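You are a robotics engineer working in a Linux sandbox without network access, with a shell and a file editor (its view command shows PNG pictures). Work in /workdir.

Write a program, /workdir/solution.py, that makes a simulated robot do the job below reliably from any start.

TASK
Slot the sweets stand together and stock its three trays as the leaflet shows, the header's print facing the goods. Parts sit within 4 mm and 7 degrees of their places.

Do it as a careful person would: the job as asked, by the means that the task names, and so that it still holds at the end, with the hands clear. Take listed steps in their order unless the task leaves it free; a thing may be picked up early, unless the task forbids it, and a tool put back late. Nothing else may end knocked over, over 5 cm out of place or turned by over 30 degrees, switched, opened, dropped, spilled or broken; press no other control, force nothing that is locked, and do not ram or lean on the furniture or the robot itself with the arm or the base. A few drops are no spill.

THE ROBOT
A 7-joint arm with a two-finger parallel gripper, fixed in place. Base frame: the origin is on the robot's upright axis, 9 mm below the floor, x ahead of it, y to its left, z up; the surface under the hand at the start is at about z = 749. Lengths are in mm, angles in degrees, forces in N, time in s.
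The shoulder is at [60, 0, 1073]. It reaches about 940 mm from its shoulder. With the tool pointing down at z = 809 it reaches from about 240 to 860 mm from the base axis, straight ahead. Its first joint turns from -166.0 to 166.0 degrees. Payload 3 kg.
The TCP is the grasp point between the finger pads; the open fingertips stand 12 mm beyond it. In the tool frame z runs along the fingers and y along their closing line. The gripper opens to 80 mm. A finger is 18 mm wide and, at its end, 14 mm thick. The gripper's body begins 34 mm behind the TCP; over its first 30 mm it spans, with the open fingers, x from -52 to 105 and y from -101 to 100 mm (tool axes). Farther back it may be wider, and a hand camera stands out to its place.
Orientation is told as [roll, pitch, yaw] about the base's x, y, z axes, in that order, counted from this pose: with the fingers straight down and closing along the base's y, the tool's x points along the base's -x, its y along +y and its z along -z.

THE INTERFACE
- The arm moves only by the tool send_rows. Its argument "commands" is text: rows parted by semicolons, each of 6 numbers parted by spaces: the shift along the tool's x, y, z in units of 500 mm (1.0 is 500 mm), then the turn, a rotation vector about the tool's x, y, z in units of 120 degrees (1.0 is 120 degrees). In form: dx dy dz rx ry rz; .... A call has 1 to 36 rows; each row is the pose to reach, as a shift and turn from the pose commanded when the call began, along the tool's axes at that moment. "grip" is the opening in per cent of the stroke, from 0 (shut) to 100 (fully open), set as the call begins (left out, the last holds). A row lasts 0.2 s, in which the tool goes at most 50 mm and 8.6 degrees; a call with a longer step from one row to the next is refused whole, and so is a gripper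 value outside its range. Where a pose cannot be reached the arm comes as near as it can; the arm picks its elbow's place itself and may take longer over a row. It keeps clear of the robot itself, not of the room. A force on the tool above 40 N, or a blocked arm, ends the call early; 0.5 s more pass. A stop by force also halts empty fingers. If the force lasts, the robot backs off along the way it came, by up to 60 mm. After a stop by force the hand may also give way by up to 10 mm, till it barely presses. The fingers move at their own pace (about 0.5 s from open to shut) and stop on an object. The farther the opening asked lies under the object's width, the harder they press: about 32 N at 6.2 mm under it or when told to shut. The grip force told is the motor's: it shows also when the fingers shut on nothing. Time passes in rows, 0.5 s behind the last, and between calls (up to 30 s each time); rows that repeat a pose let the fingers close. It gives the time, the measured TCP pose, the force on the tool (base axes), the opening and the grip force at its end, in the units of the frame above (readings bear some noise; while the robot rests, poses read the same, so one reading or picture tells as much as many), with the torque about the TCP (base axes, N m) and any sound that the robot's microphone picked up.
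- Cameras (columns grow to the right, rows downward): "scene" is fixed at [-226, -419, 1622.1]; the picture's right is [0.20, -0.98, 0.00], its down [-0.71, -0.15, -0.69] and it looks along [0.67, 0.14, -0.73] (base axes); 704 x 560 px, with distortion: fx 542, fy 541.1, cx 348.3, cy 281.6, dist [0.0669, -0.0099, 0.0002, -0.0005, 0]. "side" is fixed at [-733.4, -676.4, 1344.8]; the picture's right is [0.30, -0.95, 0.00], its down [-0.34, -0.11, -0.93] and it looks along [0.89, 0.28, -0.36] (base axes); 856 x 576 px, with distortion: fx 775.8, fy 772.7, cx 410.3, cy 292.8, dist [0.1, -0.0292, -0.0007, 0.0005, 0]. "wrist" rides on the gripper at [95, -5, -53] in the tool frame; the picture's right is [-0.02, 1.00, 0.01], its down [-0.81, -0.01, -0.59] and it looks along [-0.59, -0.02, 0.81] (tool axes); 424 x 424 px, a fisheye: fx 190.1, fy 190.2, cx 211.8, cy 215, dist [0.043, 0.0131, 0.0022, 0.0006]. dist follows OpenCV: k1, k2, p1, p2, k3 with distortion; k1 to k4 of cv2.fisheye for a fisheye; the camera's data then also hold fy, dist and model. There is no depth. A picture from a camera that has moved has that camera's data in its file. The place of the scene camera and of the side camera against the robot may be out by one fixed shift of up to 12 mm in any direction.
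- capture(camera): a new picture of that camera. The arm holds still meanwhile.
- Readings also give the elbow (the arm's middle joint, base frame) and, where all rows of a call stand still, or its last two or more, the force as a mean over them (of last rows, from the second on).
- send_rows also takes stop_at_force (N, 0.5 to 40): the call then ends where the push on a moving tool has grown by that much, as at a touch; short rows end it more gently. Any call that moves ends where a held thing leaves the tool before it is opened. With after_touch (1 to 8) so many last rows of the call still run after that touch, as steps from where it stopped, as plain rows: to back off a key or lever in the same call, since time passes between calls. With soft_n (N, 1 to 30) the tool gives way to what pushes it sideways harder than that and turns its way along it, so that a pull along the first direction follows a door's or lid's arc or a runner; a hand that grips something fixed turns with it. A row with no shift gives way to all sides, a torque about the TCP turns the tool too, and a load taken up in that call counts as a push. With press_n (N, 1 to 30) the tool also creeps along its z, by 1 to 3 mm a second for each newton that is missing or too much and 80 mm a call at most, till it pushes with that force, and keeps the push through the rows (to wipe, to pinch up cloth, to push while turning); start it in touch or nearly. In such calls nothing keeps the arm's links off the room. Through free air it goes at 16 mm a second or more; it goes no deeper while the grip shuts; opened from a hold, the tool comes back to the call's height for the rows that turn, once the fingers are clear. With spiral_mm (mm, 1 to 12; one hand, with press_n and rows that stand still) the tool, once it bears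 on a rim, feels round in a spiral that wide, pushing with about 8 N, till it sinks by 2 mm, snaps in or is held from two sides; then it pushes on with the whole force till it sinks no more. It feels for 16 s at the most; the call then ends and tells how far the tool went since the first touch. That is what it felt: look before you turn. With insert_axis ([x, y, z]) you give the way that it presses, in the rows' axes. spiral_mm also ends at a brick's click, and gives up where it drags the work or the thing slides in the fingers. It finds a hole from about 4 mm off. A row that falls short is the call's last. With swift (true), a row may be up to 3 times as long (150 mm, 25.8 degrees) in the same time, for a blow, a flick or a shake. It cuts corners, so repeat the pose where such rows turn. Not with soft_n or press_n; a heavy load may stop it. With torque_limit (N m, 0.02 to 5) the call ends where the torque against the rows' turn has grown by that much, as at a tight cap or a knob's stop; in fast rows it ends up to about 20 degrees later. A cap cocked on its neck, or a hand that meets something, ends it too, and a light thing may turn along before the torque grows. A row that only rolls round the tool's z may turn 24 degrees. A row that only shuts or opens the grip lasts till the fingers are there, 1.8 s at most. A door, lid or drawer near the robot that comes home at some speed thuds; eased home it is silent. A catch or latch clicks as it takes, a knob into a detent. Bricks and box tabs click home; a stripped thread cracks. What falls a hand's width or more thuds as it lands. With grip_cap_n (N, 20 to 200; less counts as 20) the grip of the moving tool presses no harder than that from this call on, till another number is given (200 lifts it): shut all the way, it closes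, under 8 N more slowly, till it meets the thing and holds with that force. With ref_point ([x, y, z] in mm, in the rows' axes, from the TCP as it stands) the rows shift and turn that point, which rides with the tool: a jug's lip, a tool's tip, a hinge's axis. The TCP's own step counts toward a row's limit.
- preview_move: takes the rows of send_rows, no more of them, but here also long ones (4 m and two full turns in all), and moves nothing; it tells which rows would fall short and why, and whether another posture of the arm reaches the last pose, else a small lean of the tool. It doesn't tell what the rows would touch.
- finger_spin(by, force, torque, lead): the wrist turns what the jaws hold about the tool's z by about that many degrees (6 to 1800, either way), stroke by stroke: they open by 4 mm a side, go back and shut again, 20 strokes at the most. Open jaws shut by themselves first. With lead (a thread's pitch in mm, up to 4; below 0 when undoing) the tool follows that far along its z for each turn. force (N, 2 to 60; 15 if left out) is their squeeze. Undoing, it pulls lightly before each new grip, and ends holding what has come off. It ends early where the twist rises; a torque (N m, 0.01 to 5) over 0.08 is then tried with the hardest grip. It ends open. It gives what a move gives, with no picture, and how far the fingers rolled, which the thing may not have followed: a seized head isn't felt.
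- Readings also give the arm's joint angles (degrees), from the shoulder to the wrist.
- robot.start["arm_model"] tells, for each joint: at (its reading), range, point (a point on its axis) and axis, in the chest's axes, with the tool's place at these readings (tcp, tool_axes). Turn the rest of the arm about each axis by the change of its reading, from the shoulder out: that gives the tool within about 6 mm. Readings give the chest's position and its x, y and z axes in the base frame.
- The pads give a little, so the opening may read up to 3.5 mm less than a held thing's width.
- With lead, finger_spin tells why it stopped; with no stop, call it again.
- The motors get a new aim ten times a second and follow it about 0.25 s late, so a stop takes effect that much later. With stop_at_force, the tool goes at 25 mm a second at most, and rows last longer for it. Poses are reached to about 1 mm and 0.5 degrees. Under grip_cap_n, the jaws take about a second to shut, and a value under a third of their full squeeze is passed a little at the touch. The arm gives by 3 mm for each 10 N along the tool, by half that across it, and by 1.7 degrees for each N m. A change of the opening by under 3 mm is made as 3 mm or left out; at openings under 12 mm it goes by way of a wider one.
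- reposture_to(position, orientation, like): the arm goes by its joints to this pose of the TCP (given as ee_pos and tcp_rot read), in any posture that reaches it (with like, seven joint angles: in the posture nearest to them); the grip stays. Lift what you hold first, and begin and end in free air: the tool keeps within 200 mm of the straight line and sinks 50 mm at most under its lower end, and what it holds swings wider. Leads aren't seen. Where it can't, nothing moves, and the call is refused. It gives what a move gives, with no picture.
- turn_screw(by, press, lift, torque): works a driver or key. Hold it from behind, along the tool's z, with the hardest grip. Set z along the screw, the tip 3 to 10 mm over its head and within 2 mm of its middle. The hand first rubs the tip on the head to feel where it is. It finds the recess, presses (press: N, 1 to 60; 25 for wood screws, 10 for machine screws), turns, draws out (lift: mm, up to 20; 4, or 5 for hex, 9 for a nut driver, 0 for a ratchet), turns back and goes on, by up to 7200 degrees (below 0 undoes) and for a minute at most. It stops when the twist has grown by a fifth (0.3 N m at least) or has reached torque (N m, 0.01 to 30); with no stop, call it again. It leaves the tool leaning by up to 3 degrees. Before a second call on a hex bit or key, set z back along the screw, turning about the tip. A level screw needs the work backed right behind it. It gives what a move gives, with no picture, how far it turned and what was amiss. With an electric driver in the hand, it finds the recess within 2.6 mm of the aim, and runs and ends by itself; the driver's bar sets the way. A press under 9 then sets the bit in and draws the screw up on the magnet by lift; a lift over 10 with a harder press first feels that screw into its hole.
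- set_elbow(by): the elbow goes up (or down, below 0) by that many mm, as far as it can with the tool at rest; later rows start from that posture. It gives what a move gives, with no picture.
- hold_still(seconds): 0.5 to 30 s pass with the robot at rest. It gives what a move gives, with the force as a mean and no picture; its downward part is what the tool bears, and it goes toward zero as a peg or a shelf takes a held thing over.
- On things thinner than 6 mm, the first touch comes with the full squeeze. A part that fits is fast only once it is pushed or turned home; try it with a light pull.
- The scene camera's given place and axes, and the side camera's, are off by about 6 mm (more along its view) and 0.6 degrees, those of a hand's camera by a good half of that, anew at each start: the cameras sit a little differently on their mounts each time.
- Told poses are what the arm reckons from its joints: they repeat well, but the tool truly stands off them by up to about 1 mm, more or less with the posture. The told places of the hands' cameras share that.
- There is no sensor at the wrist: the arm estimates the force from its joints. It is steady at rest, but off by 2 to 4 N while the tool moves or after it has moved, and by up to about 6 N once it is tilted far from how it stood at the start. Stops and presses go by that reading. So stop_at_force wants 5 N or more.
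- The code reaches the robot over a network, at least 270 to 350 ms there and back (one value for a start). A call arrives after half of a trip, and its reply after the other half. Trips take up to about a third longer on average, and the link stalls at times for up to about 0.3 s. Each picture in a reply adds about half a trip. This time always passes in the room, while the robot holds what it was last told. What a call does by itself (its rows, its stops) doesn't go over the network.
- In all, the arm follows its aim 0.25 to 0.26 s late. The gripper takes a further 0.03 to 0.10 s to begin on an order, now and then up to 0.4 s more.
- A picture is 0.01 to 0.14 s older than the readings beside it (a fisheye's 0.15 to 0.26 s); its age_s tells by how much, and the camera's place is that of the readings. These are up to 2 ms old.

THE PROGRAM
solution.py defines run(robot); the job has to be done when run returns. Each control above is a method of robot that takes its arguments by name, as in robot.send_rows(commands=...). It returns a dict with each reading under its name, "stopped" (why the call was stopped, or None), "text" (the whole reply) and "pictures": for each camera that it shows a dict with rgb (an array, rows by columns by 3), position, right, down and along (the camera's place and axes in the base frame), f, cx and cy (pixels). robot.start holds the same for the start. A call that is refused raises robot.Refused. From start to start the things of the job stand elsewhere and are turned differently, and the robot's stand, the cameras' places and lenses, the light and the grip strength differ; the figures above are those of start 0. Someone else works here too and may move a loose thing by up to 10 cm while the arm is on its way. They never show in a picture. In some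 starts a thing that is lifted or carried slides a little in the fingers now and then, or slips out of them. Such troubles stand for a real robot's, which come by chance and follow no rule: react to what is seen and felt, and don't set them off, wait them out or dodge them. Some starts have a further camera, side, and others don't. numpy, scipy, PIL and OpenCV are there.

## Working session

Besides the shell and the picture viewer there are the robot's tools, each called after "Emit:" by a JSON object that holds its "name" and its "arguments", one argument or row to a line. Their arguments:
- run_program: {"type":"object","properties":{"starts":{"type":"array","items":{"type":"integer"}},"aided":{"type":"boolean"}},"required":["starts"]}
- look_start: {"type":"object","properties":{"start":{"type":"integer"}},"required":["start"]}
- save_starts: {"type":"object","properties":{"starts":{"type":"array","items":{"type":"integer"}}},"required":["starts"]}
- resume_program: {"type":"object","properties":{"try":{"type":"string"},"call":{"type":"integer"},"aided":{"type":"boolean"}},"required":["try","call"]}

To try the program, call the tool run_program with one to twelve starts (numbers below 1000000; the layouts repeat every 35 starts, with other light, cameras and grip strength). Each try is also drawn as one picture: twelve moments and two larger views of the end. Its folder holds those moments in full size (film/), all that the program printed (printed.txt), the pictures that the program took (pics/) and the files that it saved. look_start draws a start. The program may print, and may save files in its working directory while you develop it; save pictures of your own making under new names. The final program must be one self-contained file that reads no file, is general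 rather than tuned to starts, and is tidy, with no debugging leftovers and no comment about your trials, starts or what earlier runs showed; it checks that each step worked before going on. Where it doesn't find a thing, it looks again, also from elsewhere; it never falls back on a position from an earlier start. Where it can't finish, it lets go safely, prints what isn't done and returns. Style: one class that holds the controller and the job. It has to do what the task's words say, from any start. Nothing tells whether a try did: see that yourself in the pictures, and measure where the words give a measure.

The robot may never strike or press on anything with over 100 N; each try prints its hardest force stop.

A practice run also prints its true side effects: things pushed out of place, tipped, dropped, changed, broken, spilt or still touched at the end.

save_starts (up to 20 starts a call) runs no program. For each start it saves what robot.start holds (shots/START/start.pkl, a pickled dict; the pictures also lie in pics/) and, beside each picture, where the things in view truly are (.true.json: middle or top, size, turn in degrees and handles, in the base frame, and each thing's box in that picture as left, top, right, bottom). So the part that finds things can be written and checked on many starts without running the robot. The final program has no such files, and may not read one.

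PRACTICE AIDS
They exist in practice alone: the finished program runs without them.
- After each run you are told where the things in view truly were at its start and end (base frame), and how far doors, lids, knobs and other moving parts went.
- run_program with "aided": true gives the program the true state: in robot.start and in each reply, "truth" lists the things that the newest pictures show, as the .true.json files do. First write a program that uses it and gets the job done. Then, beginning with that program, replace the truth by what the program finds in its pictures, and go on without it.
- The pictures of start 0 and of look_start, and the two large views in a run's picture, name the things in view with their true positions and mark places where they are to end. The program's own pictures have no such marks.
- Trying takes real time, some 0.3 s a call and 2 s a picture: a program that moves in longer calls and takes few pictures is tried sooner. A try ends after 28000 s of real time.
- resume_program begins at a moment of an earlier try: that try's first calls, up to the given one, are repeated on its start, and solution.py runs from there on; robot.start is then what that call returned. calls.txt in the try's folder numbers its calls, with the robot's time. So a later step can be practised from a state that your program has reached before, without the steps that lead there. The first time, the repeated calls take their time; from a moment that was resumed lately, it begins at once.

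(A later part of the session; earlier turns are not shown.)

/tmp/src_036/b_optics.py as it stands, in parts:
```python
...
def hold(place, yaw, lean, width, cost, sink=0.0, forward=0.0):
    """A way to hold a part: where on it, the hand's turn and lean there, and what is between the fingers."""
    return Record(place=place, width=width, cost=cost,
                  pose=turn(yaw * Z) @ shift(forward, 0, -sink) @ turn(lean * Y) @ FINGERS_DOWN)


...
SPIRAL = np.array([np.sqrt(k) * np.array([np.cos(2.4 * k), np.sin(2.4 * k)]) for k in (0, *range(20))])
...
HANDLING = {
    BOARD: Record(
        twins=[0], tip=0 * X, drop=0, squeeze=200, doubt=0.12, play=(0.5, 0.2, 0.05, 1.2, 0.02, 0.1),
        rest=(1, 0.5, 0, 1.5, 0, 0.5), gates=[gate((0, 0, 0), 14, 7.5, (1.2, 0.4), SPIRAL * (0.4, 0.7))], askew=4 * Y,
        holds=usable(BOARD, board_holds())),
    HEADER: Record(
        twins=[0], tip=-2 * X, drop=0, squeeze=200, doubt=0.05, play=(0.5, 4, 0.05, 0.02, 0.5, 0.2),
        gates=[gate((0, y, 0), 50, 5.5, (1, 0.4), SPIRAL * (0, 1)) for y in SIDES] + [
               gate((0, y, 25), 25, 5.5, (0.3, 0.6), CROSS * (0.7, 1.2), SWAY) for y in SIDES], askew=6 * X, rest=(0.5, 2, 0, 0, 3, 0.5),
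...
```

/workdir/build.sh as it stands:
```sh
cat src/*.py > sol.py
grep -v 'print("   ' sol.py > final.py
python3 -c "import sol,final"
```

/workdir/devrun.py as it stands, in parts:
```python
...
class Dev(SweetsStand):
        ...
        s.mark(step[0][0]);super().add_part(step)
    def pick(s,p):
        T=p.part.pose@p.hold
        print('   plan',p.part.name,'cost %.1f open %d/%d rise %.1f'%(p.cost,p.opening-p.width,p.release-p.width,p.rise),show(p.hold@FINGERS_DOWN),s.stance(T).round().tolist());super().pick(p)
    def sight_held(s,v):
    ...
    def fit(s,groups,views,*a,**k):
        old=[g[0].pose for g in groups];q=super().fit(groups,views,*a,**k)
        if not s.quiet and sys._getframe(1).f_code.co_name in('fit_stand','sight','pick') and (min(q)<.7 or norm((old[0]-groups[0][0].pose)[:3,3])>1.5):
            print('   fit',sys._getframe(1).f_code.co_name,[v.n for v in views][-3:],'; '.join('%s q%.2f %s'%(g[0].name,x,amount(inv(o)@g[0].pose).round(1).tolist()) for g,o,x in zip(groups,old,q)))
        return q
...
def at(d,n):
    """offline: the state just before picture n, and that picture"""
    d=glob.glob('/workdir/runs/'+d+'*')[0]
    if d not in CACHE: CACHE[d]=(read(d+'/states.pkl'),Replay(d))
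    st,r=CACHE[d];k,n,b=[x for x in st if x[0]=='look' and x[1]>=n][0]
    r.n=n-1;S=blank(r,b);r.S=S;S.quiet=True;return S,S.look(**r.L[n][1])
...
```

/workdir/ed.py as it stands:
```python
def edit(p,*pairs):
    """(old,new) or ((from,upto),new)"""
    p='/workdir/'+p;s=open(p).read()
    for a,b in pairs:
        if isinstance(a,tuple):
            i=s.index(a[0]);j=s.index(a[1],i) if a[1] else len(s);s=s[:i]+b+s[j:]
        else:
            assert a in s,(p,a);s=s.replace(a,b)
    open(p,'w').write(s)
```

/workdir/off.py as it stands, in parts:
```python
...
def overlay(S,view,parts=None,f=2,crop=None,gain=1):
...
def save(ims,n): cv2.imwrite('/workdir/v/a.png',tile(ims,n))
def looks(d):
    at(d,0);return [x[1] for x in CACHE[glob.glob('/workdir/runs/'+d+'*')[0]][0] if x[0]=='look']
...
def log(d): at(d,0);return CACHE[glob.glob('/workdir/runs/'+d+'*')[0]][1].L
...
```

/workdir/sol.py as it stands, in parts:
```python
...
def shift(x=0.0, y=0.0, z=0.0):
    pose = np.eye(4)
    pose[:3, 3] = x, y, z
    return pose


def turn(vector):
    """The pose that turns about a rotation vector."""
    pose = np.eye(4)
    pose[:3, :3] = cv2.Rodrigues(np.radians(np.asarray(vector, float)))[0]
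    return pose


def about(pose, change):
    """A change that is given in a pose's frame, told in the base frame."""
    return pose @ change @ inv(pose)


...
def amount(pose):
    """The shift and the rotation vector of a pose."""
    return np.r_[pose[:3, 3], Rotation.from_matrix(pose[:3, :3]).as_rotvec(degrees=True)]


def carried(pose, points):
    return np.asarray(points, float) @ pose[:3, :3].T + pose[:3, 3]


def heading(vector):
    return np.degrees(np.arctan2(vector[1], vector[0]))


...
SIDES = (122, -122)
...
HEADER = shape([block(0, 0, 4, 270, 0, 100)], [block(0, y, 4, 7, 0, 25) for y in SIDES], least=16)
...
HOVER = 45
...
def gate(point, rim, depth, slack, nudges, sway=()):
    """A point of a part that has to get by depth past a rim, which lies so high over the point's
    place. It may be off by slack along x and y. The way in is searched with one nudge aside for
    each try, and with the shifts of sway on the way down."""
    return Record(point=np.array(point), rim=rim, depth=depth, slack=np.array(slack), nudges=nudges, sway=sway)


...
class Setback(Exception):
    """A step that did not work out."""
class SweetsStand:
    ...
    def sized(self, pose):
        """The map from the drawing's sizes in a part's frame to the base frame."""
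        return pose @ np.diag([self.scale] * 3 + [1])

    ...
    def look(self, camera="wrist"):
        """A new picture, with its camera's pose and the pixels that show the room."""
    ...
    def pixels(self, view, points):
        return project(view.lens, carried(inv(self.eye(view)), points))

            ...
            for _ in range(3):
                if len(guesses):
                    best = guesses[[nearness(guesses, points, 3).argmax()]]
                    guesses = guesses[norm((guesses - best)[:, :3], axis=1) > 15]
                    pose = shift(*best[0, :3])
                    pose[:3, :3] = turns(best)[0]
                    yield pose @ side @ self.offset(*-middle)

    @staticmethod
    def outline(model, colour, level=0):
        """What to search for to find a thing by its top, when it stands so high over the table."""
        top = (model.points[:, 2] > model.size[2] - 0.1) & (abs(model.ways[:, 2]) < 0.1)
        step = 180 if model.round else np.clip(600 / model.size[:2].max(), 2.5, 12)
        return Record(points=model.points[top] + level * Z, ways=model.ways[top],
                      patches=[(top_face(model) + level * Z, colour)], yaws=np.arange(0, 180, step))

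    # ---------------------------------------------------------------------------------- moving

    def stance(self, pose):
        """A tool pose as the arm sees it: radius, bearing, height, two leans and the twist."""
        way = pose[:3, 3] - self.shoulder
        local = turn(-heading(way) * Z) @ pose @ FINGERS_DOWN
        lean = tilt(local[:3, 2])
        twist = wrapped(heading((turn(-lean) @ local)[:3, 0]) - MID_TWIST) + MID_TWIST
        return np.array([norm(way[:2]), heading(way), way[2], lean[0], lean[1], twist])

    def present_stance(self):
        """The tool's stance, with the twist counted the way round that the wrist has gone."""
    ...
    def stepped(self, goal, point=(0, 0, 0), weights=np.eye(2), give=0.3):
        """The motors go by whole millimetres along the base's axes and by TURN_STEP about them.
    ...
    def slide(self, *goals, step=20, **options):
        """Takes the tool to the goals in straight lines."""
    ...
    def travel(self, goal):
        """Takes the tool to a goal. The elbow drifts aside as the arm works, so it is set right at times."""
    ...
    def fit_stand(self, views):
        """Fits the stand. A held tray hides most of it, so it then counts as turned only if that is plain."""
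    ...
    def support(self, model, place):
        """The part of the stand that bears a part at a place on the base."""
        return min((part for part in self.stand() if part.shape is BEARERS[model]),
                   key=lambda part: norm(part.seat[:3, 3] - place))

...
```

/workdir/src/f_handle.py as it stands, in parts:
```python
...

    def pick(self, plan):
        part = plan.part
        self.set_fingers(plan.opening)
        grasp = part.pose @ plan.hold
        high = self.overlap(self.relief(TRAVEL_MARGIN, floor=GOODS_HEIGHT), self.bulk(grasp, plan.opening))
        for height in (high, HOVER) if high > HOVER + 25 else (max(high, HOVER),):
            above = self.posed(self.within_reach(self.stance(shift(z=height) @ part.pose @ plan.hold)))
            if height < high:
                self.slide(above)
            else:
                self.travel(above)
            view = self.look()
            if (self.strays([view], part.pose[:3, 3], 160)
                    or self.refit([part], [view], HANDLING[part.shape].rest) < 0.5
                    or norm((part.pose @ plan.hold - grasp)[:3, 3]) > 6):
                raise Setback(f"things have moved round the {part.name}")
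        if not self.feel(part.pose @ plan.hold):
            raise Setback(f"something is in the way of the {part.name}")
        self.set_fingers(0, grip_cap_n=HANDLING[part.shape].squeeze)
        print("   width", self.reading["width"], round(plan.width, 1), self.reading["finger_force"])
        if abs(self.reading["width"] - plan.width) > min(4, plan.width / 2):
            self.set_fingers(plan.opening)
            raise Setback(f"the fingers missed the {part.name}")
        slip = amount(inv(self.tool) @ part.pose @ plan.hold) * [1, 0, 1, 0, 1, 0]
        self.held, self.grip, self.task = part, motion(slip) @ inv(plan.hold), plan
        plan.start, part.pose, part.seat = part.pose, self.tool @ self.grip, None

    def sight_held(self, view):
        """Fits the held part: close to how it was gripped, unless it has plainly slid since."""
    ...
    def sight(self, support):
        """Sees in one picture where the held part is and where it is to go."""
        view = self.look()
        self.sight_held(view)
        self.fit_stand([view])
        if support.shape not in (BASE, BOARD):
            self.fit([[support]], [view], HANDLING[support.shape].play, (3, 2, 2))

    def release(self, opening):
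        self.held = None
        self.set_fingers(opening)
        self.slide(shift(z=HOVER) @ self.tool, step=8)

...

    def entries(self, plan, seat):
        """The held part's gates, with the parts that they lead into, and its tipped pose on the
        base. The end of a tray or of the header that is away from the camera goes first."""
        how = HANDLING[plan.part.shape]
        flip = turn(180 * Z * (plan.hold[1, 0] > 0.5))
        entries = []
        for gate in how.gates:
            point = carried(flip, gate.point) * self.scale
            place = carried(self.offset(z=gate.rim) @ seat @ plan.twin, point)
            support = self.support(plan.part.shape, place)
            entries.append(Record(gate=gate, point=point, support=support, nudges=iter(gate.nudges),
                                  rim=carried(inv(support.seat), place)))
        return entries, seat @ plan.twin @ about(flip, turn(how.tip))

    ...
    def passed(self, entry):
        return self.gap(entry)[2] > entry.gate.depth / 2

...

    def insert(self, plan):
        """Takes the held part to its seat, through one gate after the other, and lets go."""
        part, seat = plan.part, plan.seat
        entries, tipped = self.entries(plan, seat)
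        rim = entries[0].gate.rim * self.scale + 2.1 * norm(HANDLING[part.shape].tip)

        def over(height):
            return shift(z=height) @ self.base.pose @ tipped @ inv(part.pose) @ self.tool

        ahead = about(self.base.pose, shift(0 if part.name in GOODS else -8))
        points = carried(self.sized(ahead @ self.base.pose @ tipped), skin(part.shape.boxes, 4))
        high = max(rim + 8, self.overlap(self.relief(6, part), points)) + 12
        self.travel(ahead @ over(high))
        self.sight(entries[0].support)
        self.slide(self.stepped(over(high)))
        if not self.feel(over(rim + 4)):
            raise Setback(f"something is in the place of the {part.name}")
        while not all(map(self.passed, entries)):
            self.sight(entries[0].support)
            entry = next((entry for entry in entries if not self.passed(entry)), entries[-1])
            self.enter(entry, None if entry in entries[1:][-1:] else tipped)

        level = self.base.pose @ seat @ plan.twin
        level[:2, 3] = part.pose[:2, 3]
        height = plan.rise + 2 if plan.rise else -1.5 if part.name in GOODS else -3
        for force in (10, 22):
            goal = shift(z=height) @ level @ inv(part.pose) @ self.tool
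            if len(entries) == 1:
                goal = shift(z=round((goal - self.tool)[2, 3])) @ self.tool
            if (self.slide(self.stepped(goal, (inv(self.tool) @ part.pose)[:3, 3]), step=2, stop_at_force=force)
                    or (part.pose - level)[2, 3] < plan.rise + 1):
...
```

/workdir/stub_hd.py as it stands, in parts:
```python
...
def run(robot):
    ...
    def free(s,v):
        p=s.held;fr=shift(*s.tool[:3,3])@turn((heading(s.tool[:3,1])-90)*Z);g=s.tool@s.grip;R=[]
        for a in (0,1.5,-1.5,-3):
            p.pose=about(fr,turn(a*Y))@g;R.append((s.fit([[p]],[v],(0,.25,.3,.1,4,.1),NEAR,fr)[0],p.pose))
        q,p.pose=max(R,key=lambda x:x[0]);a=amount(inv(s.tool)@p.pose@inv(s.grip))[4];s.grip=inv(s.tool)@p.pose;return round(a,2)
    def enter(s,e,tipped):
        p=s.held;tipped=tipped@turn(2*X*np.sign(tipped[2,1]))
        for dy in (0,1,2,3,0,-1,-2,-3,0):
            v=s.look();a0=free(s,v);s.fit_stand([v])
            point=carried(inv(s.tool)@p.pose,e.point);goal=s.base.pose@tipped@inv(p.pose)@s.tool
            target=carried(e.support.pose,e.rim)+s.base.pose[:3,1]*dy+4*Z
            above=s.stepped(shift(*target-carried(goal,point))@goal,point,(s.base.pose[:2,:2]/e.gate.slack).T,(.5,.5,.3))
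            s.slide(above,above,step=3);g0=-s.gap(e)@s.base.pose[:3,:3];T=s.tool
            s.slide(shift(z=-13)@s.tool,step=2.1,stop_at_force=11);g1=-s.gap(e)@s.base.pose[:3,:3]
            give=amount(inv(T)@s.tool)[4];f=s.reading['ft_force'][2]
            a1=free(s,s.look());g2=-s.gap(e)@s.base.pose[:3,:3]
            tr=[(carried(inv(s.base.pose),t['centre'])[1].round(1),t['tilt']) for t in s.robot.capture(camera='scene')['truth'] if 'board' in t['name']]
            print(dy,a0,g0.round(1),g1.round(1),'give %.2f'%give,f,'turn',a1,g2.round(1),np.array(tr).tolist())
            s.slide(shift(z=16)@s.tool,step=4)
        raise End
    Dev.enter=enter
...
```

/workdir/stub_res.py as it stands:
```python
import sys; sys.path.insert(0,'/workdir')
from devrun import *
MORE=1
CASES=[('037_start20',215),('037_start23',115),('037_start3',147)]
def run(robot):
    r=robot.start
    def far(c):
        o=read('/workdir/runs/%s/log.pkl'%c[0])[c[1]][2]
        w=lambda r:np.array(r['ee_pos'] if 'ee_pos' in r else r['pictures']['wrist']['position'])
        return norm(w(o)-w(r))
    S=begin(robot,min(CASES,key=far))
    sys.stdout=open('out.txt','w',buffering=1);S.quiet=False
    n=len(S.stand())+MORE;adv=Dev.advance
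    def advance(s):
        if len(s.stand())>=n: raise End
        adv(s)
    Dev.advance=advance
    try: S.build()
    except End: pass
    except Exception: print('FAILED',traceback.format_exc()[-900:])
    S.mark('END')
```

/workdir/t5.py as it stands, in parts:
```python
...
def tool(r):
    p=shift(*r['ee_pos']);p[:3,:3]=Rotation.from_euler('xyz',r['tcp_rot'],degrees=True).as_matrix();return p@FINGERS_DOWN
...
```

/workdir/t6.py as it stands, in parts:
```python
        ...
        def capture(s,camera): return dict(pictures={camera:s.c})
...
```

Emit:
{"name": "resume_program", "arguments": {
  "try": "041_start11",
  "call": 249,
  "aided": true
}}

```text
start 11: the program ran to its end; ended at 682 s after 68 calls; force stops 0; side effects: st sign is still touched; picture: runs/042_start11/film.png
truly, at the start (base frame, mm): side board middle [230.0, 793.0, 825.0], turned 46.0 degrees; side board middle [254.0, 818.0, 825.0], turned 46.0 degrees; white stand tray middle [34.0, 590.0, 742.0], turned -36.0 degrees; mint gum pack middle [532.0, 618.0, 761.0], turned 63.0 degrees; mint gum pack middle [811.0, 217.0, 761.0], turned 122.0 degrees; lemon drop pack middle [562.0, 399.0, 761.0], turned -105.0 degrees; cherry drop pack middle [558.0, 103.0, 761.0], turned 170.0 degrees; cherry drop pack middle [337.0, 370.0, 761.0], turned -89.0 degrees; black stand tray middle [141.0, 733.0, 742.0], turned -28.0 degrees; hazelnut tube middle [630.0, 240.0, 769.0], turned 87.0 degrees; peanut tube middle [724.0, 390.0, 769.0], turned -139.0 degrees; raisin tube middle [684.0, 126.0, 769.0], turned 166.0 degrees; peanut tube middle [765.0, 323.0, 769.0], turned -140.0 degrees; hazelnut tube middle [653.0, 73.0, 769.0], turned -85.0 degrees; brown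 stand tray middle [49.0, 688.0, 742.0], turned 147.0 degrees; rose delight pack middle [535.0, 273.0, 768.0], turned -144.0 degrees
truly, at the end (base frame, mm): side board middle [494.0, 456.0, 824.0], turned -41.0 degrees; side board middle [314.0, 614.0, 824.0], turned -41.0 degrees; white stand tray middle [362.0, 486.0, 771.0], turned -41.0 degrees; mint gum pack middle [488.0, 172.0, 761.0], turned 90.0 degrees; mint gum pack middle [811.0, 217.0, 761.0], turned 122.0 degrees; lemon drop pack middle [562.0, 399.0, 761.0], turned -105.0 degrees; cherry drop pack middle [558.0, 103.0, 761.0], turned 170.0 degrees; cherry drop pack middle [337.0, 370.0, 761.0], turned -89.0 degrees; black stand tray middle [395.0, 524.0, 801.0], turned -41.0 degrees; hazelnut tube middle [630.0, 240.0, 769.0], turned 87.0 degrees; peanut tube middle [724.0, 390.0, 769.0], turned -139.0 degrees; raisin tube middle [684.0, 126.0, 769.0], turned 166.0 degrees; peanut tube middle [765.0, 323.0, 769.0], turned -140.0 degrees; hazelnut tube middle [653.0, 73.0, 769.0], turned -85.0 degrees; brown stand tray middle [428.0, 563.0, 831.0], turned 139.0 degrees; rose delight pack middle [535.0, 273.0, 768.0], turned -144.0 degrees
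```

```bash
cd /workdir && cut -c1-190 runs/042_start11/out.txt
```

```text
== header @0 t=578 cpu=2
   plan header cost 28.1 open 18/10 rise 0.0 [0.0, 88.7, 89.7, 0.0, -12.0, -90.0] [811.0, 68.0, -247.0, 11.0, -5.0, 68.0]
   width 4.0 3.9 34.4
0 0.2 [0.1 0.1 3.6] [ 0.2 -0.7 -6.6] give -0.50 2.4 turn -0.9 [-0.2 -2.6 -3.5] [[-120.5, 1.0], [120.4, 0.0]]
1 3.56 [-0.4  0.8  2.8] [-0.2 -1.  -4.5] give -1.20 3.5 turn 1.03 [-0.5  0.8 -8.7] [[-121.2, 0.0], [119.0, 0.0]]
2 1.35 [-1.2  2.5  3.5] [-1.4  2.4 -9.6] give 0.10 2.4 turn -1.23 [-0.9  0.1 -4.7] [[-120.1, 1.0], [120.1, 1.0]]
3 0.53 [-1.3  2.9  2.9] [-1.1  1.  -6.4] give -0.80 1.4 turn -0.6 [-1.   0.2 -4.1] [[-120.6, 1.0], [118.9, 0.0]]
0 1.36 [0.2 0.2 3.8] [-0.3 -0.9 -5.9] give -0.70 2.4 turn -0.49 [-0.5 -1.6 -3.5] [[-119.4, 2.0], [120.1, 1.0]]
-1 0.41 [ 0.5 -0.9  3.2] [-0.3 -2.1 -6.8] give -0.60 2.7 turn -0.27 [-0.3 -2.7 -5.6] [[-119.5, 2.0], [120.0, 1.0]]
-2 0.04 [-0.7 -2.1  3. ] [-0.9 -3.5 -6.6] give -0.70 2.5 turn -0.44 [-1.1 -4.3 -4.7] [[-120.1, 1.0], [120.0, 1.0]]
-3 0.06 [-0.4 -2.3  3.4] [-1.2 -4.3 -6.5] give -0.70 1.9 turn -0.15 [-1.  -4.4 -5.9] [[-119.5, 1.0], [120.1, 1.0]]
0 0.1 [ 0.4 -0.1  3. ] [ 0.9 -1.2 -7.1] give -0.70 3.6 turn -1.84 [ 0.7 -4.3  0.2] [[-121.1, 1.0], [118.4, 0.0]]
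```

```bash
cd /workdir && cat > t29.py <<'EOF'
from off import *
d='042_start11';LG=log(d);ims=[];E=None
for n,(m,k,o) in enumerate(LG):
    if k.get('camera')!='scene': continue
    S,w=at(d,n-1);v=S.look('scene');P=[p.pose for p in S.parts]
    if E is None:
        G=[p for p in S.parts if p is not S.held]
        q=S.fit([G],[v],(0,)*6,(6,4,3,2,2),rig=(8,8,12,.8,.8,.8,0,0));E=S.mount_error['scene'];print(q,amount(E).round(1))
    S.mount_error['scene']=E;p=S.held;fr=shift(*S.tool[:3,3])@turn((heading(S.tool[:3,1])-90)*Z);g=S.tool@S.grip;R=[]
    for a in (0,2,-2,-4,4):
        p.pose=about(fr,turn(a*Y))@g;R.append((S.fit([[p]],[v],(0,.25,.3,.1,4,.1),(3,2,2),fr)[0],p.pose))
    q,p.pose=max(R,key=lambda x:x[0])
    print(n,np.round([r[0] for r in R],2),(carried(inv(S.base.pose)@S.sized(p.pose),[0,-122,0])-np.array([77,-122,184])*S.scale).round(1))
    c=S.pixels(v,carried(S.sized(S.base.pose),[[77,0,190]]))[0].astype(int)
    ims.append(overlay(S,v,parts=[p] if len(ims)%2 else [],f=4,crop=(c[0]-65,c[1]-50,c[0]+65,c[1]+50)))
save(ims[:6],3)
EOF
python3 t29.py
```

```text
[0.40448447] [ -2.8   1.9 -14.5  -0.2   0.3  -0.2]
19 [0.43 0.4  0.43 0.37 0.3 ] [ 0.  -2.6 -3. ]
25 [0.42 0.34 0.27 0.25 0.24] [-0.4 -1.  -3.6]
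31 [0.36 0.29 0.33 0.22 0.23] [-1.   1.6 -7.6]
37 [0.29 0.21 0.29 0.32 0.33] [ -1.1  11.  -23.7]
43 [0.41 0.39 0.31 0.3  0.41] [ -0.6   4.9 -15.9]
49 [0.39 0.38 0.25 0.24 0.37] [ -0.2   3.5 -16.6]
55 [0.31 0.38 0.3  0.3  0.37] [ -1.3   3.1 -18.3]
61 [0.2  0.23 0.24 0.32 0.39] [ -1.4   5.3 -23.2]
67 [0.31 0.26 0.29 0.25 0.32] [  0.6   6.4 -20.3]
```

View /workdir/v/a.png

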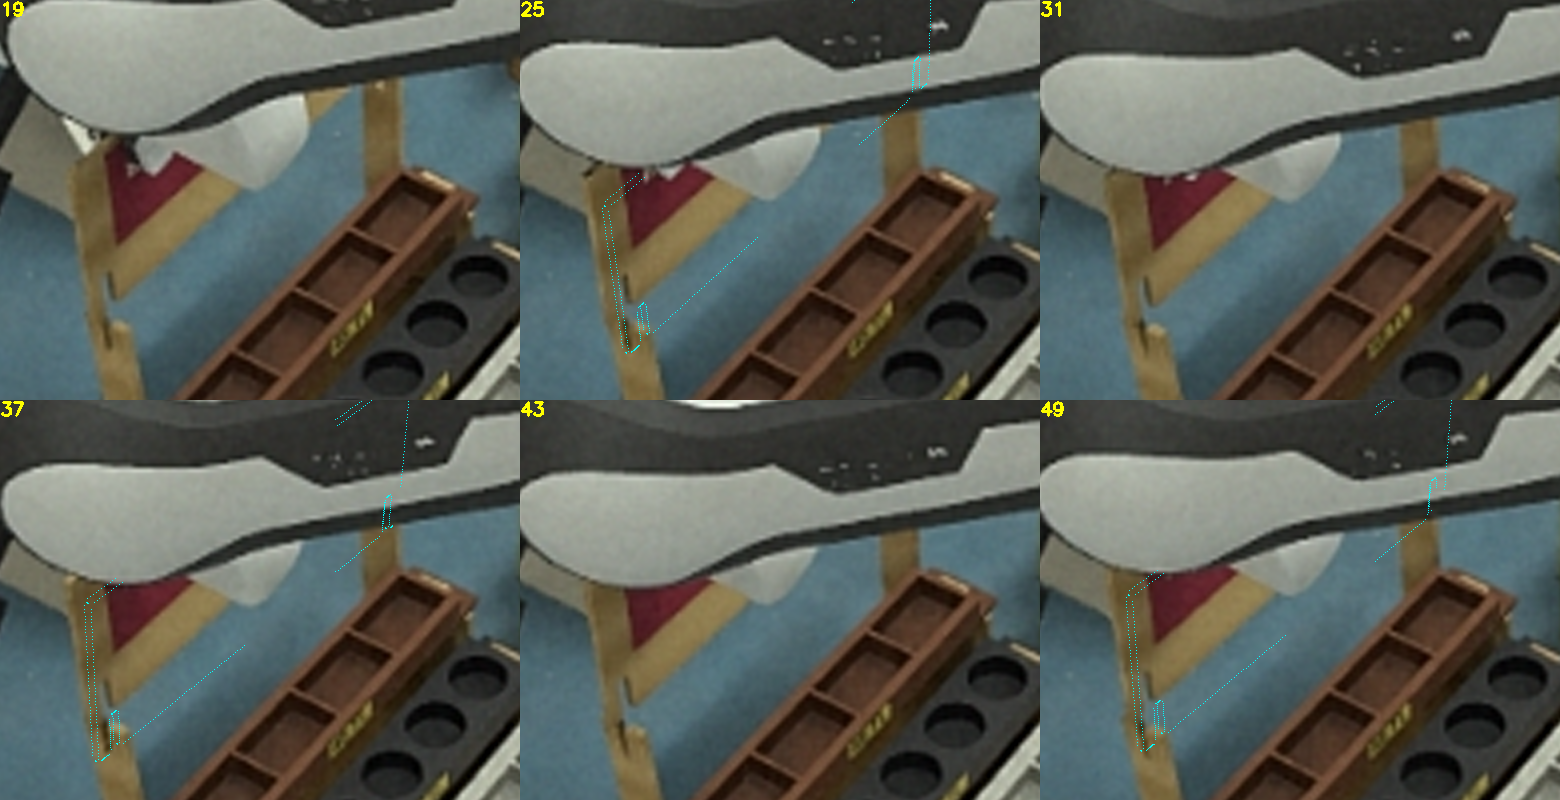

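```bash
cd /workdir && cat > t30.py <<'EOF'
from off import *
d='042_start11';LG=log(d);ims=[]
L=[n for n in looks(d) if at(d,n)[0].held];S0,v0=at(d,L[0]);g0=S0.grip
for n in L[1:]:
    S,v=at(d,n);S.held.pose=S.tool@g0
    im=overlay(S,v,parts=[],f=3,crop=(190,122,218,386),gain=1.5)
    for P in ([0,135,0],[0,135,100]):
        x,y=((S.pixels(v,carried(S.sized(S.held.pose),[P]))[0]+.5-[190,122])*3-.5).round().astype(int);im[y,:8]=(0,255,255)
    ims.append(im)
save(ims,18)
EOF
python3 t30.py
```

```text
(no output)
```

View /workdir/v/a.png

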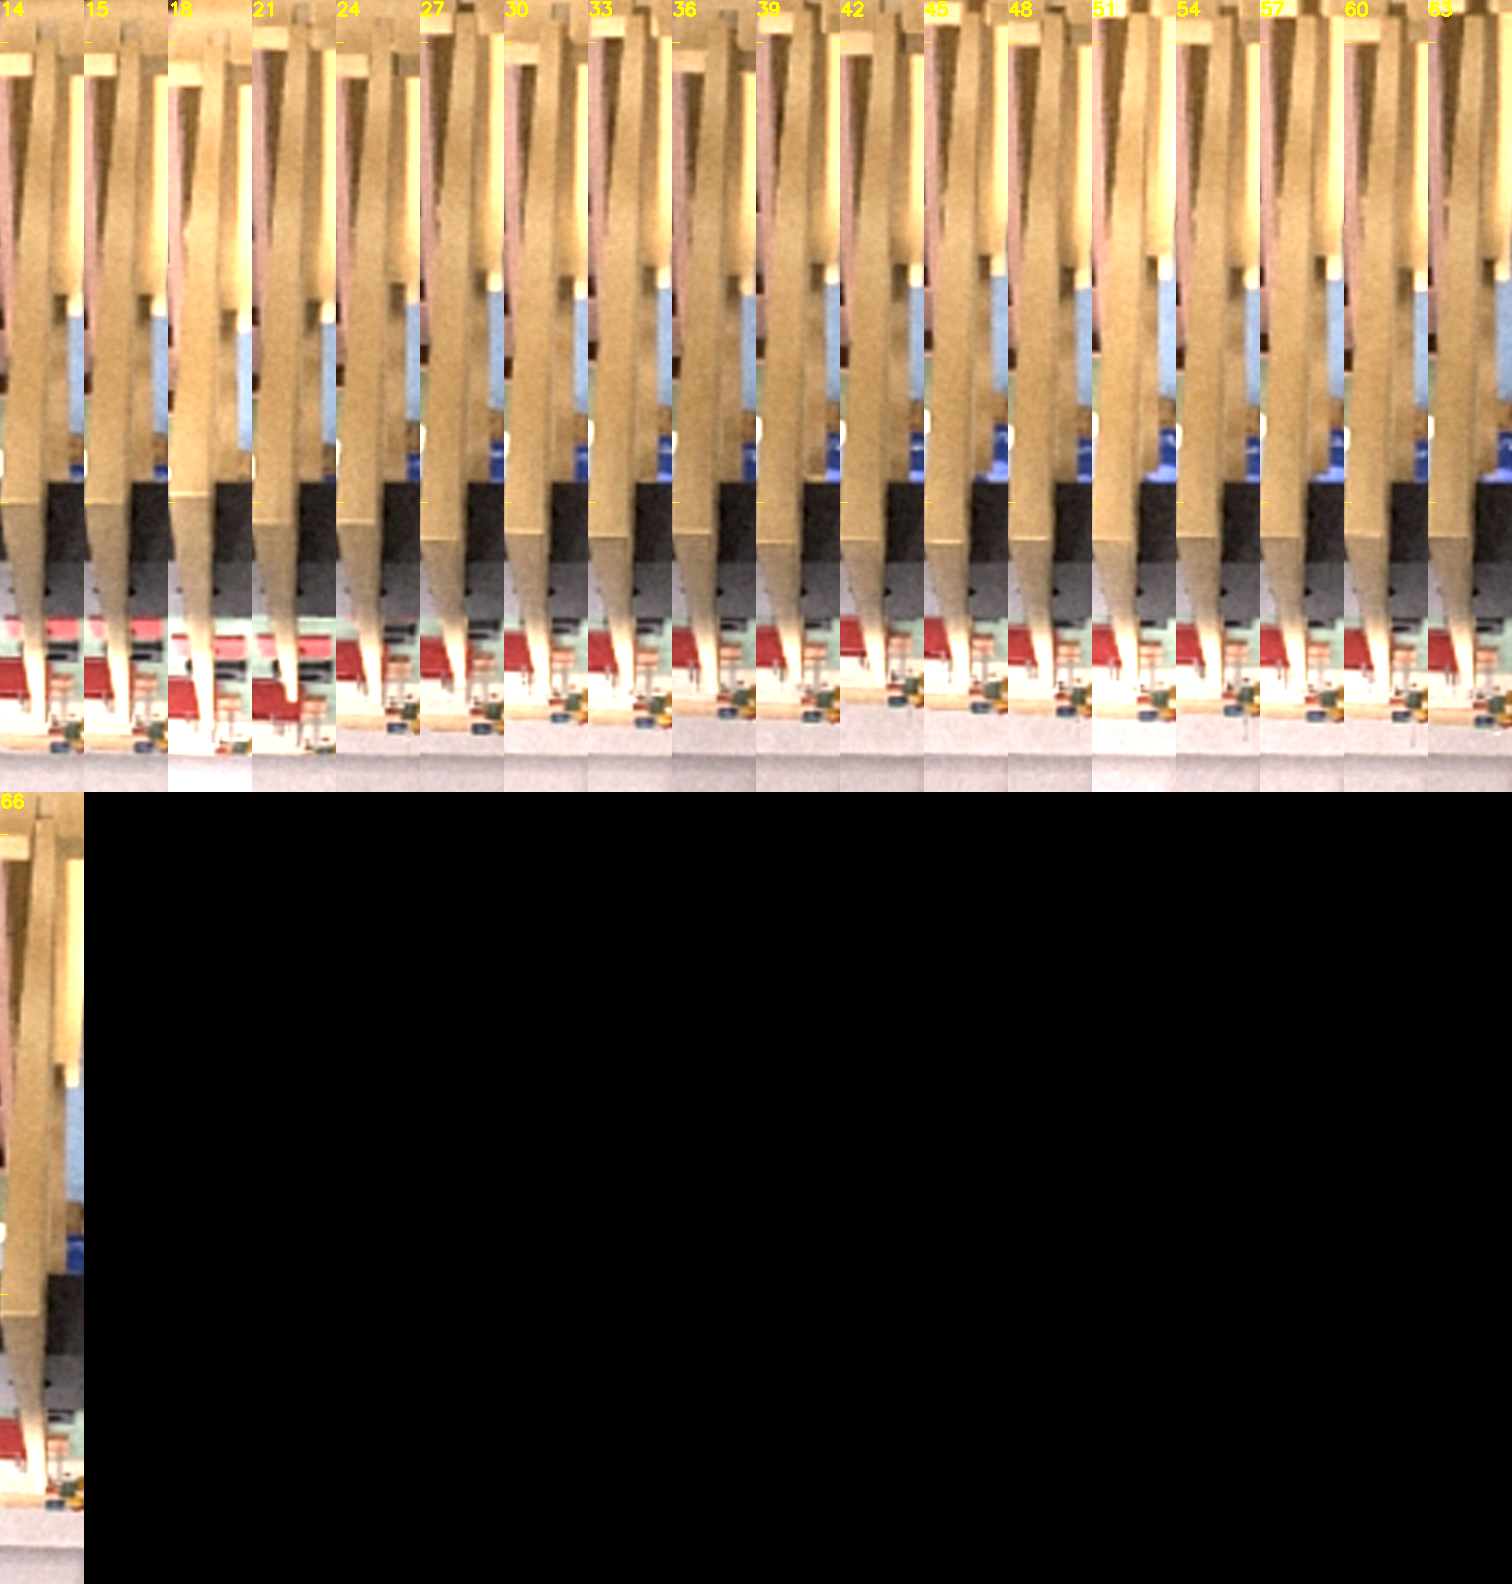

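```bash
cd /workdir && python3 - <<'EOF'
from ed import edit
edit('stub_hd.py',(("    def enter(s,e,tipped):","        raise End"),'''    def enter(s,e,tipped0):
        p=s.held;sg=np.sign(tipped0[2,1])
        for dy,tip in ((0,2),(1,2),(-1,2),(0,0)):
            tipped=tipped0@turn((tip-2)*X*sg)
            v=s.look();a0=free(s,v);s.fit_stand([v]);yy=s.base.pose[:3,1]
            point=carried(inv(s.tool)@p.pose,e.point);goal=s.base.pose@tipped@inv(p.pose)@s.tool
            target=carried(e.support.pose,e.rim)+yy*dy+3*Z
            T=s.stepped(shift(*target-carried(goal,point))@goal,point,(s.base.pose[:2,:2]/e.gate.slack).T,(.5,.5,.3))
            s.slide(T,T,step=3);T=s.tool;o=[];z=y=0
            def go():
                G=shift(*(yy*y).round()-z*Z)@T;s.slide(G,G,step=1);g=amount(inv(T)@s.tool)[4];q=-s.gap(e)@s.base.pose[:3,:3]
                o.append('%d/%d:%.1f,%.1f g%.1f t%.2f'%(z-3,y,-q[2],q[1],g,s.tool[:3,1]@s.reading['ft_torque']));return g
            while z<19 and y<5:
                z+=2
                if go()<-.4: y+=1.4;go()
            a1=free(s,s.look())
            tr=[(carried(inv(s.base.pose),t['centre'])[1].round(1),t['tilt']) for t in s.robot.capture(camera='scene')['truth'] if 'board' in t['name']]
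            while z>0:
                z-=4
                if go()>.4: y-=1.4;go()
            print(dy,tip,a0,a1,np.array(tr).tolist(),' | '.join(o))
            s.slide(shift(z=3)@s.tool,step=4)
'''))
EOF
cp stub_hd.py solution.py
```

```text
(no output)
```

Emit:
{"name": "resume_program", "arguments": {
  "try": "041_start11",
  "call": 249,
  "aided": true
}}

```text
start 11: the program ran to its end; ended at 753 s after 99 calls; force stops 0; side effects: st sign is still touched; picture: runs/043_start11/film.png
truly, at the start (base frame, mm): side board middle [230.0, 793.0, 825.0], turned 46.0 degrees; side board middle [254.0, 818.0, 825.0], turned 46.0 degrees; white stand tray middle [34.0, 590.0, 742.0], turned -36.0 degrees; mint gum pack middle [532.0, 618.0, 761.0], turned 63.0 degrees; mint gum pack middle [811.0, 217.0, 761.0], turned 122.0 degrees; lemon drop pack middle [562.0, 399.0, 761.0], turned -105.0 degrees; cherry drop pack middle [558.0, 103.0, 761.0], turned 170.0 degrees; cherry drop pack middle [337.0, 370.0, 761.0], turned -89.0 degrees; black stand tray middle [141.0, 733.0, 742.0], turned -28.0 degrees; hazelnut tube middle [630.0, 240.0, 769.0], turned 87.0 degrees; peanut tube middle [724.0, 390.0, 769.0], turned -139.0 degrees; raisin tube middle [684.0, 126.0, 769.0], turned 166.0 degrees; peanut tube middle [765.0, 323.0, 769.0], turned -140.0 degrees; hazelnut tube middle [653.0, 73.0, 769.0], turned -85.0 degrees; brown stand tray middle [49.0, 688.0, 742.0], turned 147.0 degrees; rose delight pack middle [535.0, 273.0, 768.0], turned -144.0 degrees
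truly, at the end (base frame, mm): side board middle [495.0, 459.0, 824.0], turned -41.0 degrees; side board middle [313.0, 615.0, 826.0], turned -41.0 degrees; white stand tray middle [362.0, 489.0, 772.0], turned -41.0 degrees; mint gum pack middle [488.0, 172.0, 761.0], turned 90.0 degrees; mint gum pack middle [811.0, 217.0, 761.0], turned 122.0 degrees; lemon drop pack middle [562.0, 399.0, 761.0], turned -105.0 degrees; cherry drop pack middle [558.0, 103.0, 761.0], turned 170.0 degrees; cherry drop pack middle [337.0, 370.0, 761.0], turned -89.0 degrees; black stand tray middle [395.0, 527.0, 802.0], turned -41.0 degrees; hazelnut tube middle [630.0, 240.0, 769.0], turned 87.0 degrees; peanut tube middle [724.0, 390.0, 769.0], turned -139.0 degrees; raisin tube middle [684.0, 126.0, 769.0], turned 166.0 degrees; peanut tube middle [765.0, 323.0, 769.0], turned -140.0 degrees; hazelnut tube middle [653.0, 73.0, 769.0], turned -85.0 degrees; brown stand tray middle [428.0, 565.0, 832.0], turned 140.0 degrees; rose delight pack middle [535.0, 273.0, 768.0], turned -144.0 degrees
```

```bash
cd /workdir && cat runs/043_start11/out.txt
```

```text
== header @0 t=578 cpu=1
   plan header cost 28.1 open 18/10 rise 0.0 [0.0, 88.7, 89.7, 0.0, -12.0, -90.0] [811.0, 68.0, -247.0, 11.0, -5.0, 68.0]
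   width 4.0 3.9 34.2
0 2 0.42 -2.1 [[-122.0, 1.0], [118.9, 1.0]] -1/0:-2.0,-0.2 g0.0 t0.16 | 1/0:0.5,-0.5 g0.0 t0.16 | 3/0:1.6,-0.3 g0.0 t0.18 | 5/0:3.8,-0.3 g-0.1 t0.14 | 7/0:4.5,-0.6 g-0.3 t-0.19 | 9/0:7.1,-0.9 g-0.3 t-0.25 | 11/0:10.2,-0.2 g-0.1 t-0.13 | 13/0:13.2,0.5 g0.4 t-0.06 | 15/0:16.0,1.3 g0.5 t0.07 | 17/0:16.4,-0.1 g0.1 t0.40 | 13/0:5.8,-3.9 g-0.1 t0.25 | 9/0:-0.1,-3.0 g0.2 t0.30 | 5/0:-4.7,-4.1 g-0.3 t0.25 | 1/0:-8.7,-3.9 g-0.3 t0.37 | -3/0:-11.2,-3.0 g0.3 t0.31
1 2 -0.1 -0.74 [[-120.4, 1.0], [120.5, 0.0]] -1/0:-1.3,0.8 g0.0 t0.32 | 1/0:1.2,1.1 g0.0 t0.34 | 3/0:1.8,0.7 g-0.1 t0.22 | 5/0:4.1,0.1 g-0.2 t-0.06 | 7/0:5.7,0.1 g-0.2 t-0.05 | 9/0:9.7,2.5 g0.4 t-0.05 | 11/0:14.6,2.2 g0.8 t0.47 | 13/0:13.3,1.7 g0.2 t0.52 | 15/0:13.4,0.2 g-0.2 t0.25 | 17/0:15.4,-0.7 g-0.5 t0.10 | 17/1:16.3,2.1 g-0.3 t0.09 | 13/1:14.1,1.3 g0.5 t0.46 | 13/0:9.8,0.2 g-0.1 t0.47 | 9/0:6.5,-1.0 g-0.1 t0.58 | 5/0:3.5,-0.3 g-0.0 t0.58 | 1/0:-0.7,-0.1 g0.1 t0.63 | -3/0:-4.1,-0.3 g0.1 t0.66
-1 2 5.29 -1.82 [[-121.2, 0.0], [119.1, 0.0]] -1/0:-2.4,-1.0 g-0.5 t0.39 | -1/1:-2.4,0.1 g-0.4 t0.02 | 1/1:1.7,0.8 g-0.2 t-0.05 | 3/1:2.9,1.0 g-0.1 t0.02 | 5/1:7.0,1.2 g0.3 t-0.04 | 7/1:7.4,0.5 g-0.1 t0.05 | 9/1:8.7,1.0 g-0.3 t-0.05 | 11/1:13.3,1.3 g0.2 t-0.09 | 13/1:14.5,0.9 g0.2 t-0.15 | 15/1:15.9,1.4 g0.0 t-0.19 | 17/1:17.6,1.7 g-0.0 t-0.33 | 13/1:10.8,-1.5 g0.7 t0.23 | 13/0:8.1,-3.4 g0.1 t0.37 | 9/0:3.2,-3.2 g0.1 t0.50 | 5/0:-1.2,-3.4 g-0.1 t0.39 | 1/0:-5.0,-3.5 g-0.1 t0.37 | -3/0:-9.9,-4.0 g-0.2 t0.34
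0 0 1.32 0.46 [[-121.3, 0.0], [119.8, 0.0]] -1/0:-6.0,-1.3 g-0.1 t-0.07 | 1/0:-4.2,-1.3 g-0.1 t-0.08 | 3/0:-1.6,-2.1 g-0.0 t-0.13 | 5/0:0.8,-0.9 g-0.0 t-0.12 | 7/0:1.9,-2.1 g-0.1 t-0.16 | 9/0:4.2,-1.4 g-0.1 t-0.09 | 11/0:6.1,-1.7 g-0.1 t-0.10 | 13/0:10.5,-2.1 g0.6 t-0.01 | 15/0:13.1,0.5 g0.7 t0.29 | 17/0:11.6,-1.6 g0.0 t0.35 | 13/0:10.7,-1.6 g-0.4 t0.18 | 9/0:6.4,-1.4 g-0.2 t0.07 | 5/0:1.5,-0.7 g0.4 t0.02 | 1/0:-0.6,0.3 g0.5 t0.06 | 1/-1:-3.7,-2.5 g-0.2 t0.15 | -3/-1:-6.3,-2.5 g-0.2 t0.21
```

```bash
cd /workdir; python3 - <<'EOF'
from ed import edit
edit('src/b_optics.py',
("gates=[gate((0, y, 0), 50, 5.5, (1, 0.4), SPIRAL * (0, 1)) for y in SIDES]","gates=[gate((0, y, 0), 50, 5.5, (0.3, 0.6), SPIRAL * (0, 1)) for y in SIDES]"))
edit('src/f_handle.py',
(('    def entries(self, plan, seat):','        entries = []'),'''    @staticmethod
    def lopsided(plan):
        """Whether the header is held too near one end to push the other end on."""
        return plan.part.shape is HEADER and abs(plan.hold[1, 3]) > 45

    def entries(self, plan):
        """The held part's gates, with the parts that they lead into, and its tipped pose on the
        base. The end of a tray or of the header that is away from the camera goes first, unless
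        the hand is near the other one."""
        how, seat = HANDLING[plan.part.shape], plan.seat
        flip = turn(180 * Z * (plan.hold[1, 3] < 0 if self.lopsided(plan) else plan.hold[1, 0] > 0.5))
'''),
('    def insert(self, plan):','''    def thread(self, plan, count=None):
        """Takes the held part through its gates, or through the first so many."""
        entries, tipped = self.entries(plan)
        due = entries[:count]
        while not all(map(self.passed, due)):
            self.sight(entries[0].support)
            entry = next((entry for entry in due if not self.passed(entry)), due[-1])
            self.enter(entry, None if entry in entries[1:][-1:] else tipped)

    def regrip(self, plan):
        """Takes the header anew by its middle, if it can. Its tight notches keep it up meanwhile."""
        self.sight_held(self.look())
        better = self.plan(plan.part, self.base.pose @ plan.seat)
        if better is None or self.lopsided(better):
            return plan
        better.seat = plan.seat
        self.release(plan.opening)
        self.pick(better)
        return better

    def insert(self, plan):'''),
("entries, tipped = self.entries(plan, seat)","entries, tipped = self.entries(plan)"),
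(('        while not all(map(self.passed, entries)):','        level = self.base.pose'),'''        if self.lopsided(plan):
            self.thread(plan, 2)
            plan = self.regrip(plan)
        self.thread(plan)

'''))
EOF
sh build.sh; for d in 041_start11 030_start186 026_start31 026_start32 030_start219 041_start14 022_start16 022_start18; do grep -m1 "== header" runs/$d/out.txt; done; for d in 022_start23 026_start30 026_start34 030_start187 041_start21; do grep -m1 -A4 "== header" runs/$d/out.txt | cut -c1-150 | grep -v plan; done
```

```text
== header @249 t=578 cpu=108
== header @210 t=488 cpu=79
== header @254 t=583 cpu=77
== header @179 t=416 cpu=70
== header @211 t=484 cpu=79
== header @217 t=504 cpu=108
== header @166 t=424 cpu=67
== header @180 t=473 cpu=68
== header @170 t=428 cpu=69
   fit pick [173] header q0.47 [2.3, 1.8, 0.0, -0.0, -1.5, 0.6]
Setback: things have moved round the header
FOUND True []
== header @189 t=434 cpu=81
   fit pick [193] header q0.49 [0.1, -0.6, -0.0, 0.0, 0.2, -1.1]
Setback: things have moved round the header
FOUND True []
== header @211 t=474 cpu=89
   fit pick [215] header q0.41 [0.0, -1.0, -0.0, 0.0, -0.0, -0.7]
Setback: things have moved round the header
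FOUND True []
== header @186 t=429 cpu=70
   width 3.9 3.8 24.8
  !194 [-0.8, 0.1, -2.1] ['stopped in row 4: the held thing left the tool']
Setback: the header slipped out
== header @232 t=560 cpu=103
   width 3.8 3.8 35.9
  !239 [0.0, 1.0, 0.9] ['stopped in row 6: the held thing left the tool']
Setback: the header slipped out
```

```bash
cd /workdir && python3 - <<'EOF'
from ed import edit
edit('src/f_handle.py',
('''    def pick(self, plan):
        part = plan.part
''','''    def pick(self, plan):
        """Looks from above whether a part and its neighbours are still there, and grasps it."""
        part = plan.part
'''),
('''                raise Setback(f"things have moved round the {part.name}")
''','''                raise Setback(f"things have moved round the {part.name}")
        self.grasp(plan)

    def grasp(self, plan):
        part = plan.part
'''),
('''        self.release(plan.opening)
        self.pick(better)
''','''        self.release(better.opening)
        self.travel(shift(z=HOVER) @ plan.part.pose @ better.hold)
        self.grasp(better)
'''))
edit('stub_res.py',("CASES=[('037_start20',215),('037_start23',115),('037_start3',147)]","CASES=[('041_start11',249),('030_start186',210),('026_start31',254),('026_start32',179),('030_start219',211),('041_start14',217),('022_start16',166)]"))
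edit('devrun.py',("    def pick(s,p):","    def grasp(s,p):"),("super().pick(p)","super().grasp(p)"))
EOF
sh build.sh; cp stub_res.py solution.py; cat > hd.sh <<'EOF'
for d in "$@"; do for f in runs/$d*/out.txt; do echo "# $f"; grep -v -E "stopped in row.*: F'|sits .*tray|width" $f | cut -c1-130; done; done
EOF
```

```text
(no output)
```

Emit:
{"name": "resume_program", "arguments": {
  "try": "041_start11",
  "call": 249
}}

```text
start 11: the program ran to its end; ended at 962 s after 153 calls; force stops 0; side effects: none; picture: runs/044_start11/film.png
truly, at the start (base frame, mm): side board middle [230.0, 793.0, 825.0], turned 46.0 degrees; side board middle [254.0, 818.0, 825.0], turned 46.0 degrees; white stand tray middle [34.0, 590.0, 742.0], turned -36.0 degrees; mint gum pack middle [532.0, 618.0, 761.0], turned 63.0 degrees; mint gum pack middle [811.0, 217.0, 761.0], turned 122.0 degrees; lemon drop pack middle [562.0, 399.0, 761.0], turned -105.0 degrees; cherry drop pack middle [558.0, 103.0, 761.0], turned 170.0 degrees; cherry drop pack middle [337.0, 370.0, 761.0], turned -89.0 degrees; black stand tray middle [141.0, 733.0, 742.0], turned -28.0 degrees; hazelnut tube middle [630.0, 240.0, 769.0], turned 87.0 degrees; peanut tube middle [724.0, 390.0, 769.0], turned -139.0 degrees; raisin tube middle [684.0, 126.0, 769.0], turned 166.0 degrees; peanut tube middle [765.0, 323.0, 769.0], turned -140.0 degrees; hazelnut tube middle [653.0, 73.0, 769.0], turned -85.0 degrees; brown stand tray middle [49.0, 688.0, 742.0], turned 147.0 degrees; rose delight pack middle [535.0, 273.0, 768.0], turned -144.0 degrees
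truly, at the end (base frame, mm): side board middle [489.0, 461.0, 824.0], turned -40.0 degrees; side board middle [304.0, 615.0, 824.0], turned -40.0 degrees; white stand tray middle [355.0, 488.0, 771.0], turned -40.0 degrees; mint gum pack middle [488.0, 172.0, 761.0], turned 90.0 degrees; mint gum pack middle [811.0, 217.0, 761.0], turned 122.0 degrees; lemon drop pack middle [562.0, 399.0, 761.0], turned -105.0 degrees; cherry drop pack middle [558.0, 103.0, 761.0], turned 170.0 degrees; cherry drop pack middle [337.0, 370.0, 761.0], turned -89.0 degrees; black stand tray middle [388.0, 528.0, 801.0], turned -40.0 degrees; hazelnut tube middle [630.0, 240.0, 769.0], turned 87.0 degrees; peanut tube middle [724.0, 390.0, 769.0], turned -139.0 degrees; raisin tube middle [684.0, 126.0, 769.0], turned 166.0 degrees; peanut tube middle [765.0, 323.0, 769.0], turned -140.0 degrees; hazelnut tube middle [653.0, 73.0, 769.0], turned -85.0 degrees; brown stand tray middle [421.0, 567.0, 830.0], turned 140.0 degrees; rose delight pack middle [535.0, 273.0, 768.0], turned -144.0 degrees
```

Emit:
{"name": "resume_program", "arguments": {
  "try": "026_start31",
  "call": 254
}}

```text
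start 31: the program ran to its end; ended at 730 s after 57 calls; force stops 0; side effects: none; picture: runs/045_start31/film.png
truly, at the start (base frame, mm): side board middle [788.0, 433.0, 837.0], turned -1.0 degrees; side board middle [823.0, 432.0, 837.0], turned -1.0 degrees; white stand tray middle [672.0, 542.0, 753.0], turned -78.0 degrees; mint gum pack middle [646.0, -148.0, 773.0], turned 133.0 degrees; mint gum pack middle [662.0, -63.0, 773.0], turned -36.0 degrees; lemon drop pack middle [489.0, 30.0, 773.0], turned -154.0 degrees; cherry drop pack middle [852.0, -52.0, 773.0], turned 101.0 degrees; cherry drop pack middle [416.0, 279.0, 773.0], turned -37.0 degrees; black stand tray middle [505.0, 535.0, 753.0], turned -80.0 degrees; hazelnut tube middle [724.0, -164.0, 781.0], turned 68.0 degrees; peanut tube middle [700.0, -290.0, 781.0], turned -154.0 degrees; raisin tube middle [560.0, -62.0, 781.0], turned -106.0 degrees; peanut tube middle [441.0, 100.0, 781.0], turned 147.0 degrees; hazelnut tube middle [465.0, -142.0, 781.0], turned -101.0 degrees; brown stand tray middle [432.0, 467.0, 753.0], turned -80.0 degrees; rose delight pack middle [851.0, 68.0, 780.0], turned -5.0 degrees
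truly, at the end (base frame, mm): side board middle [651.0, 45.0, 836.0], turned -88.0 degrees; side board middle [644.0, 288.0, 836.0], turned -88.0 degrees; white stand tray middle [582.0, 164.0, 783.0], turned -88.0 degrees; mint gum pack middle [646.0, -148.0, 773.0], turned 133.0 degrees; mint gum pack middle [662.0, -63.0, 773.0], turned -36.0 degrees; lemon drop pack middle [489.0, 30.0, 773.0], turned -154.0 degrees; cherry drop pack middle [653.0, -240.0, 773.0], turned -90.0 degrees; cherry drop pack middle [416.0, 279.0, 773.0], turned -37.0 degrees; black stand tray middle [634.0, 166.0, 813.0], turned -88.0 degrees; hazelnut tube middle [724.0, -164.0, 781.0], turned 68.0 degrees; peanut tube middle [700.0, -290.0, 781.0], turned -154.0 degrees; raisin tube middle [560.0, -62.0, 781.0], turned -106.0 degrees; peanut tube middle [441.0, 100.0, 781.0], turned 147.0 degrees; hazelnut tube middle [465.0, -142.0, 781.0], turned -101.0 degrees; brown stand tray middle [685.0, 167.0, 843.0], turned -88.0 degrees; rose delight pack middle [580.0, -210.0, 780.0], turned 90.0 degrees
```

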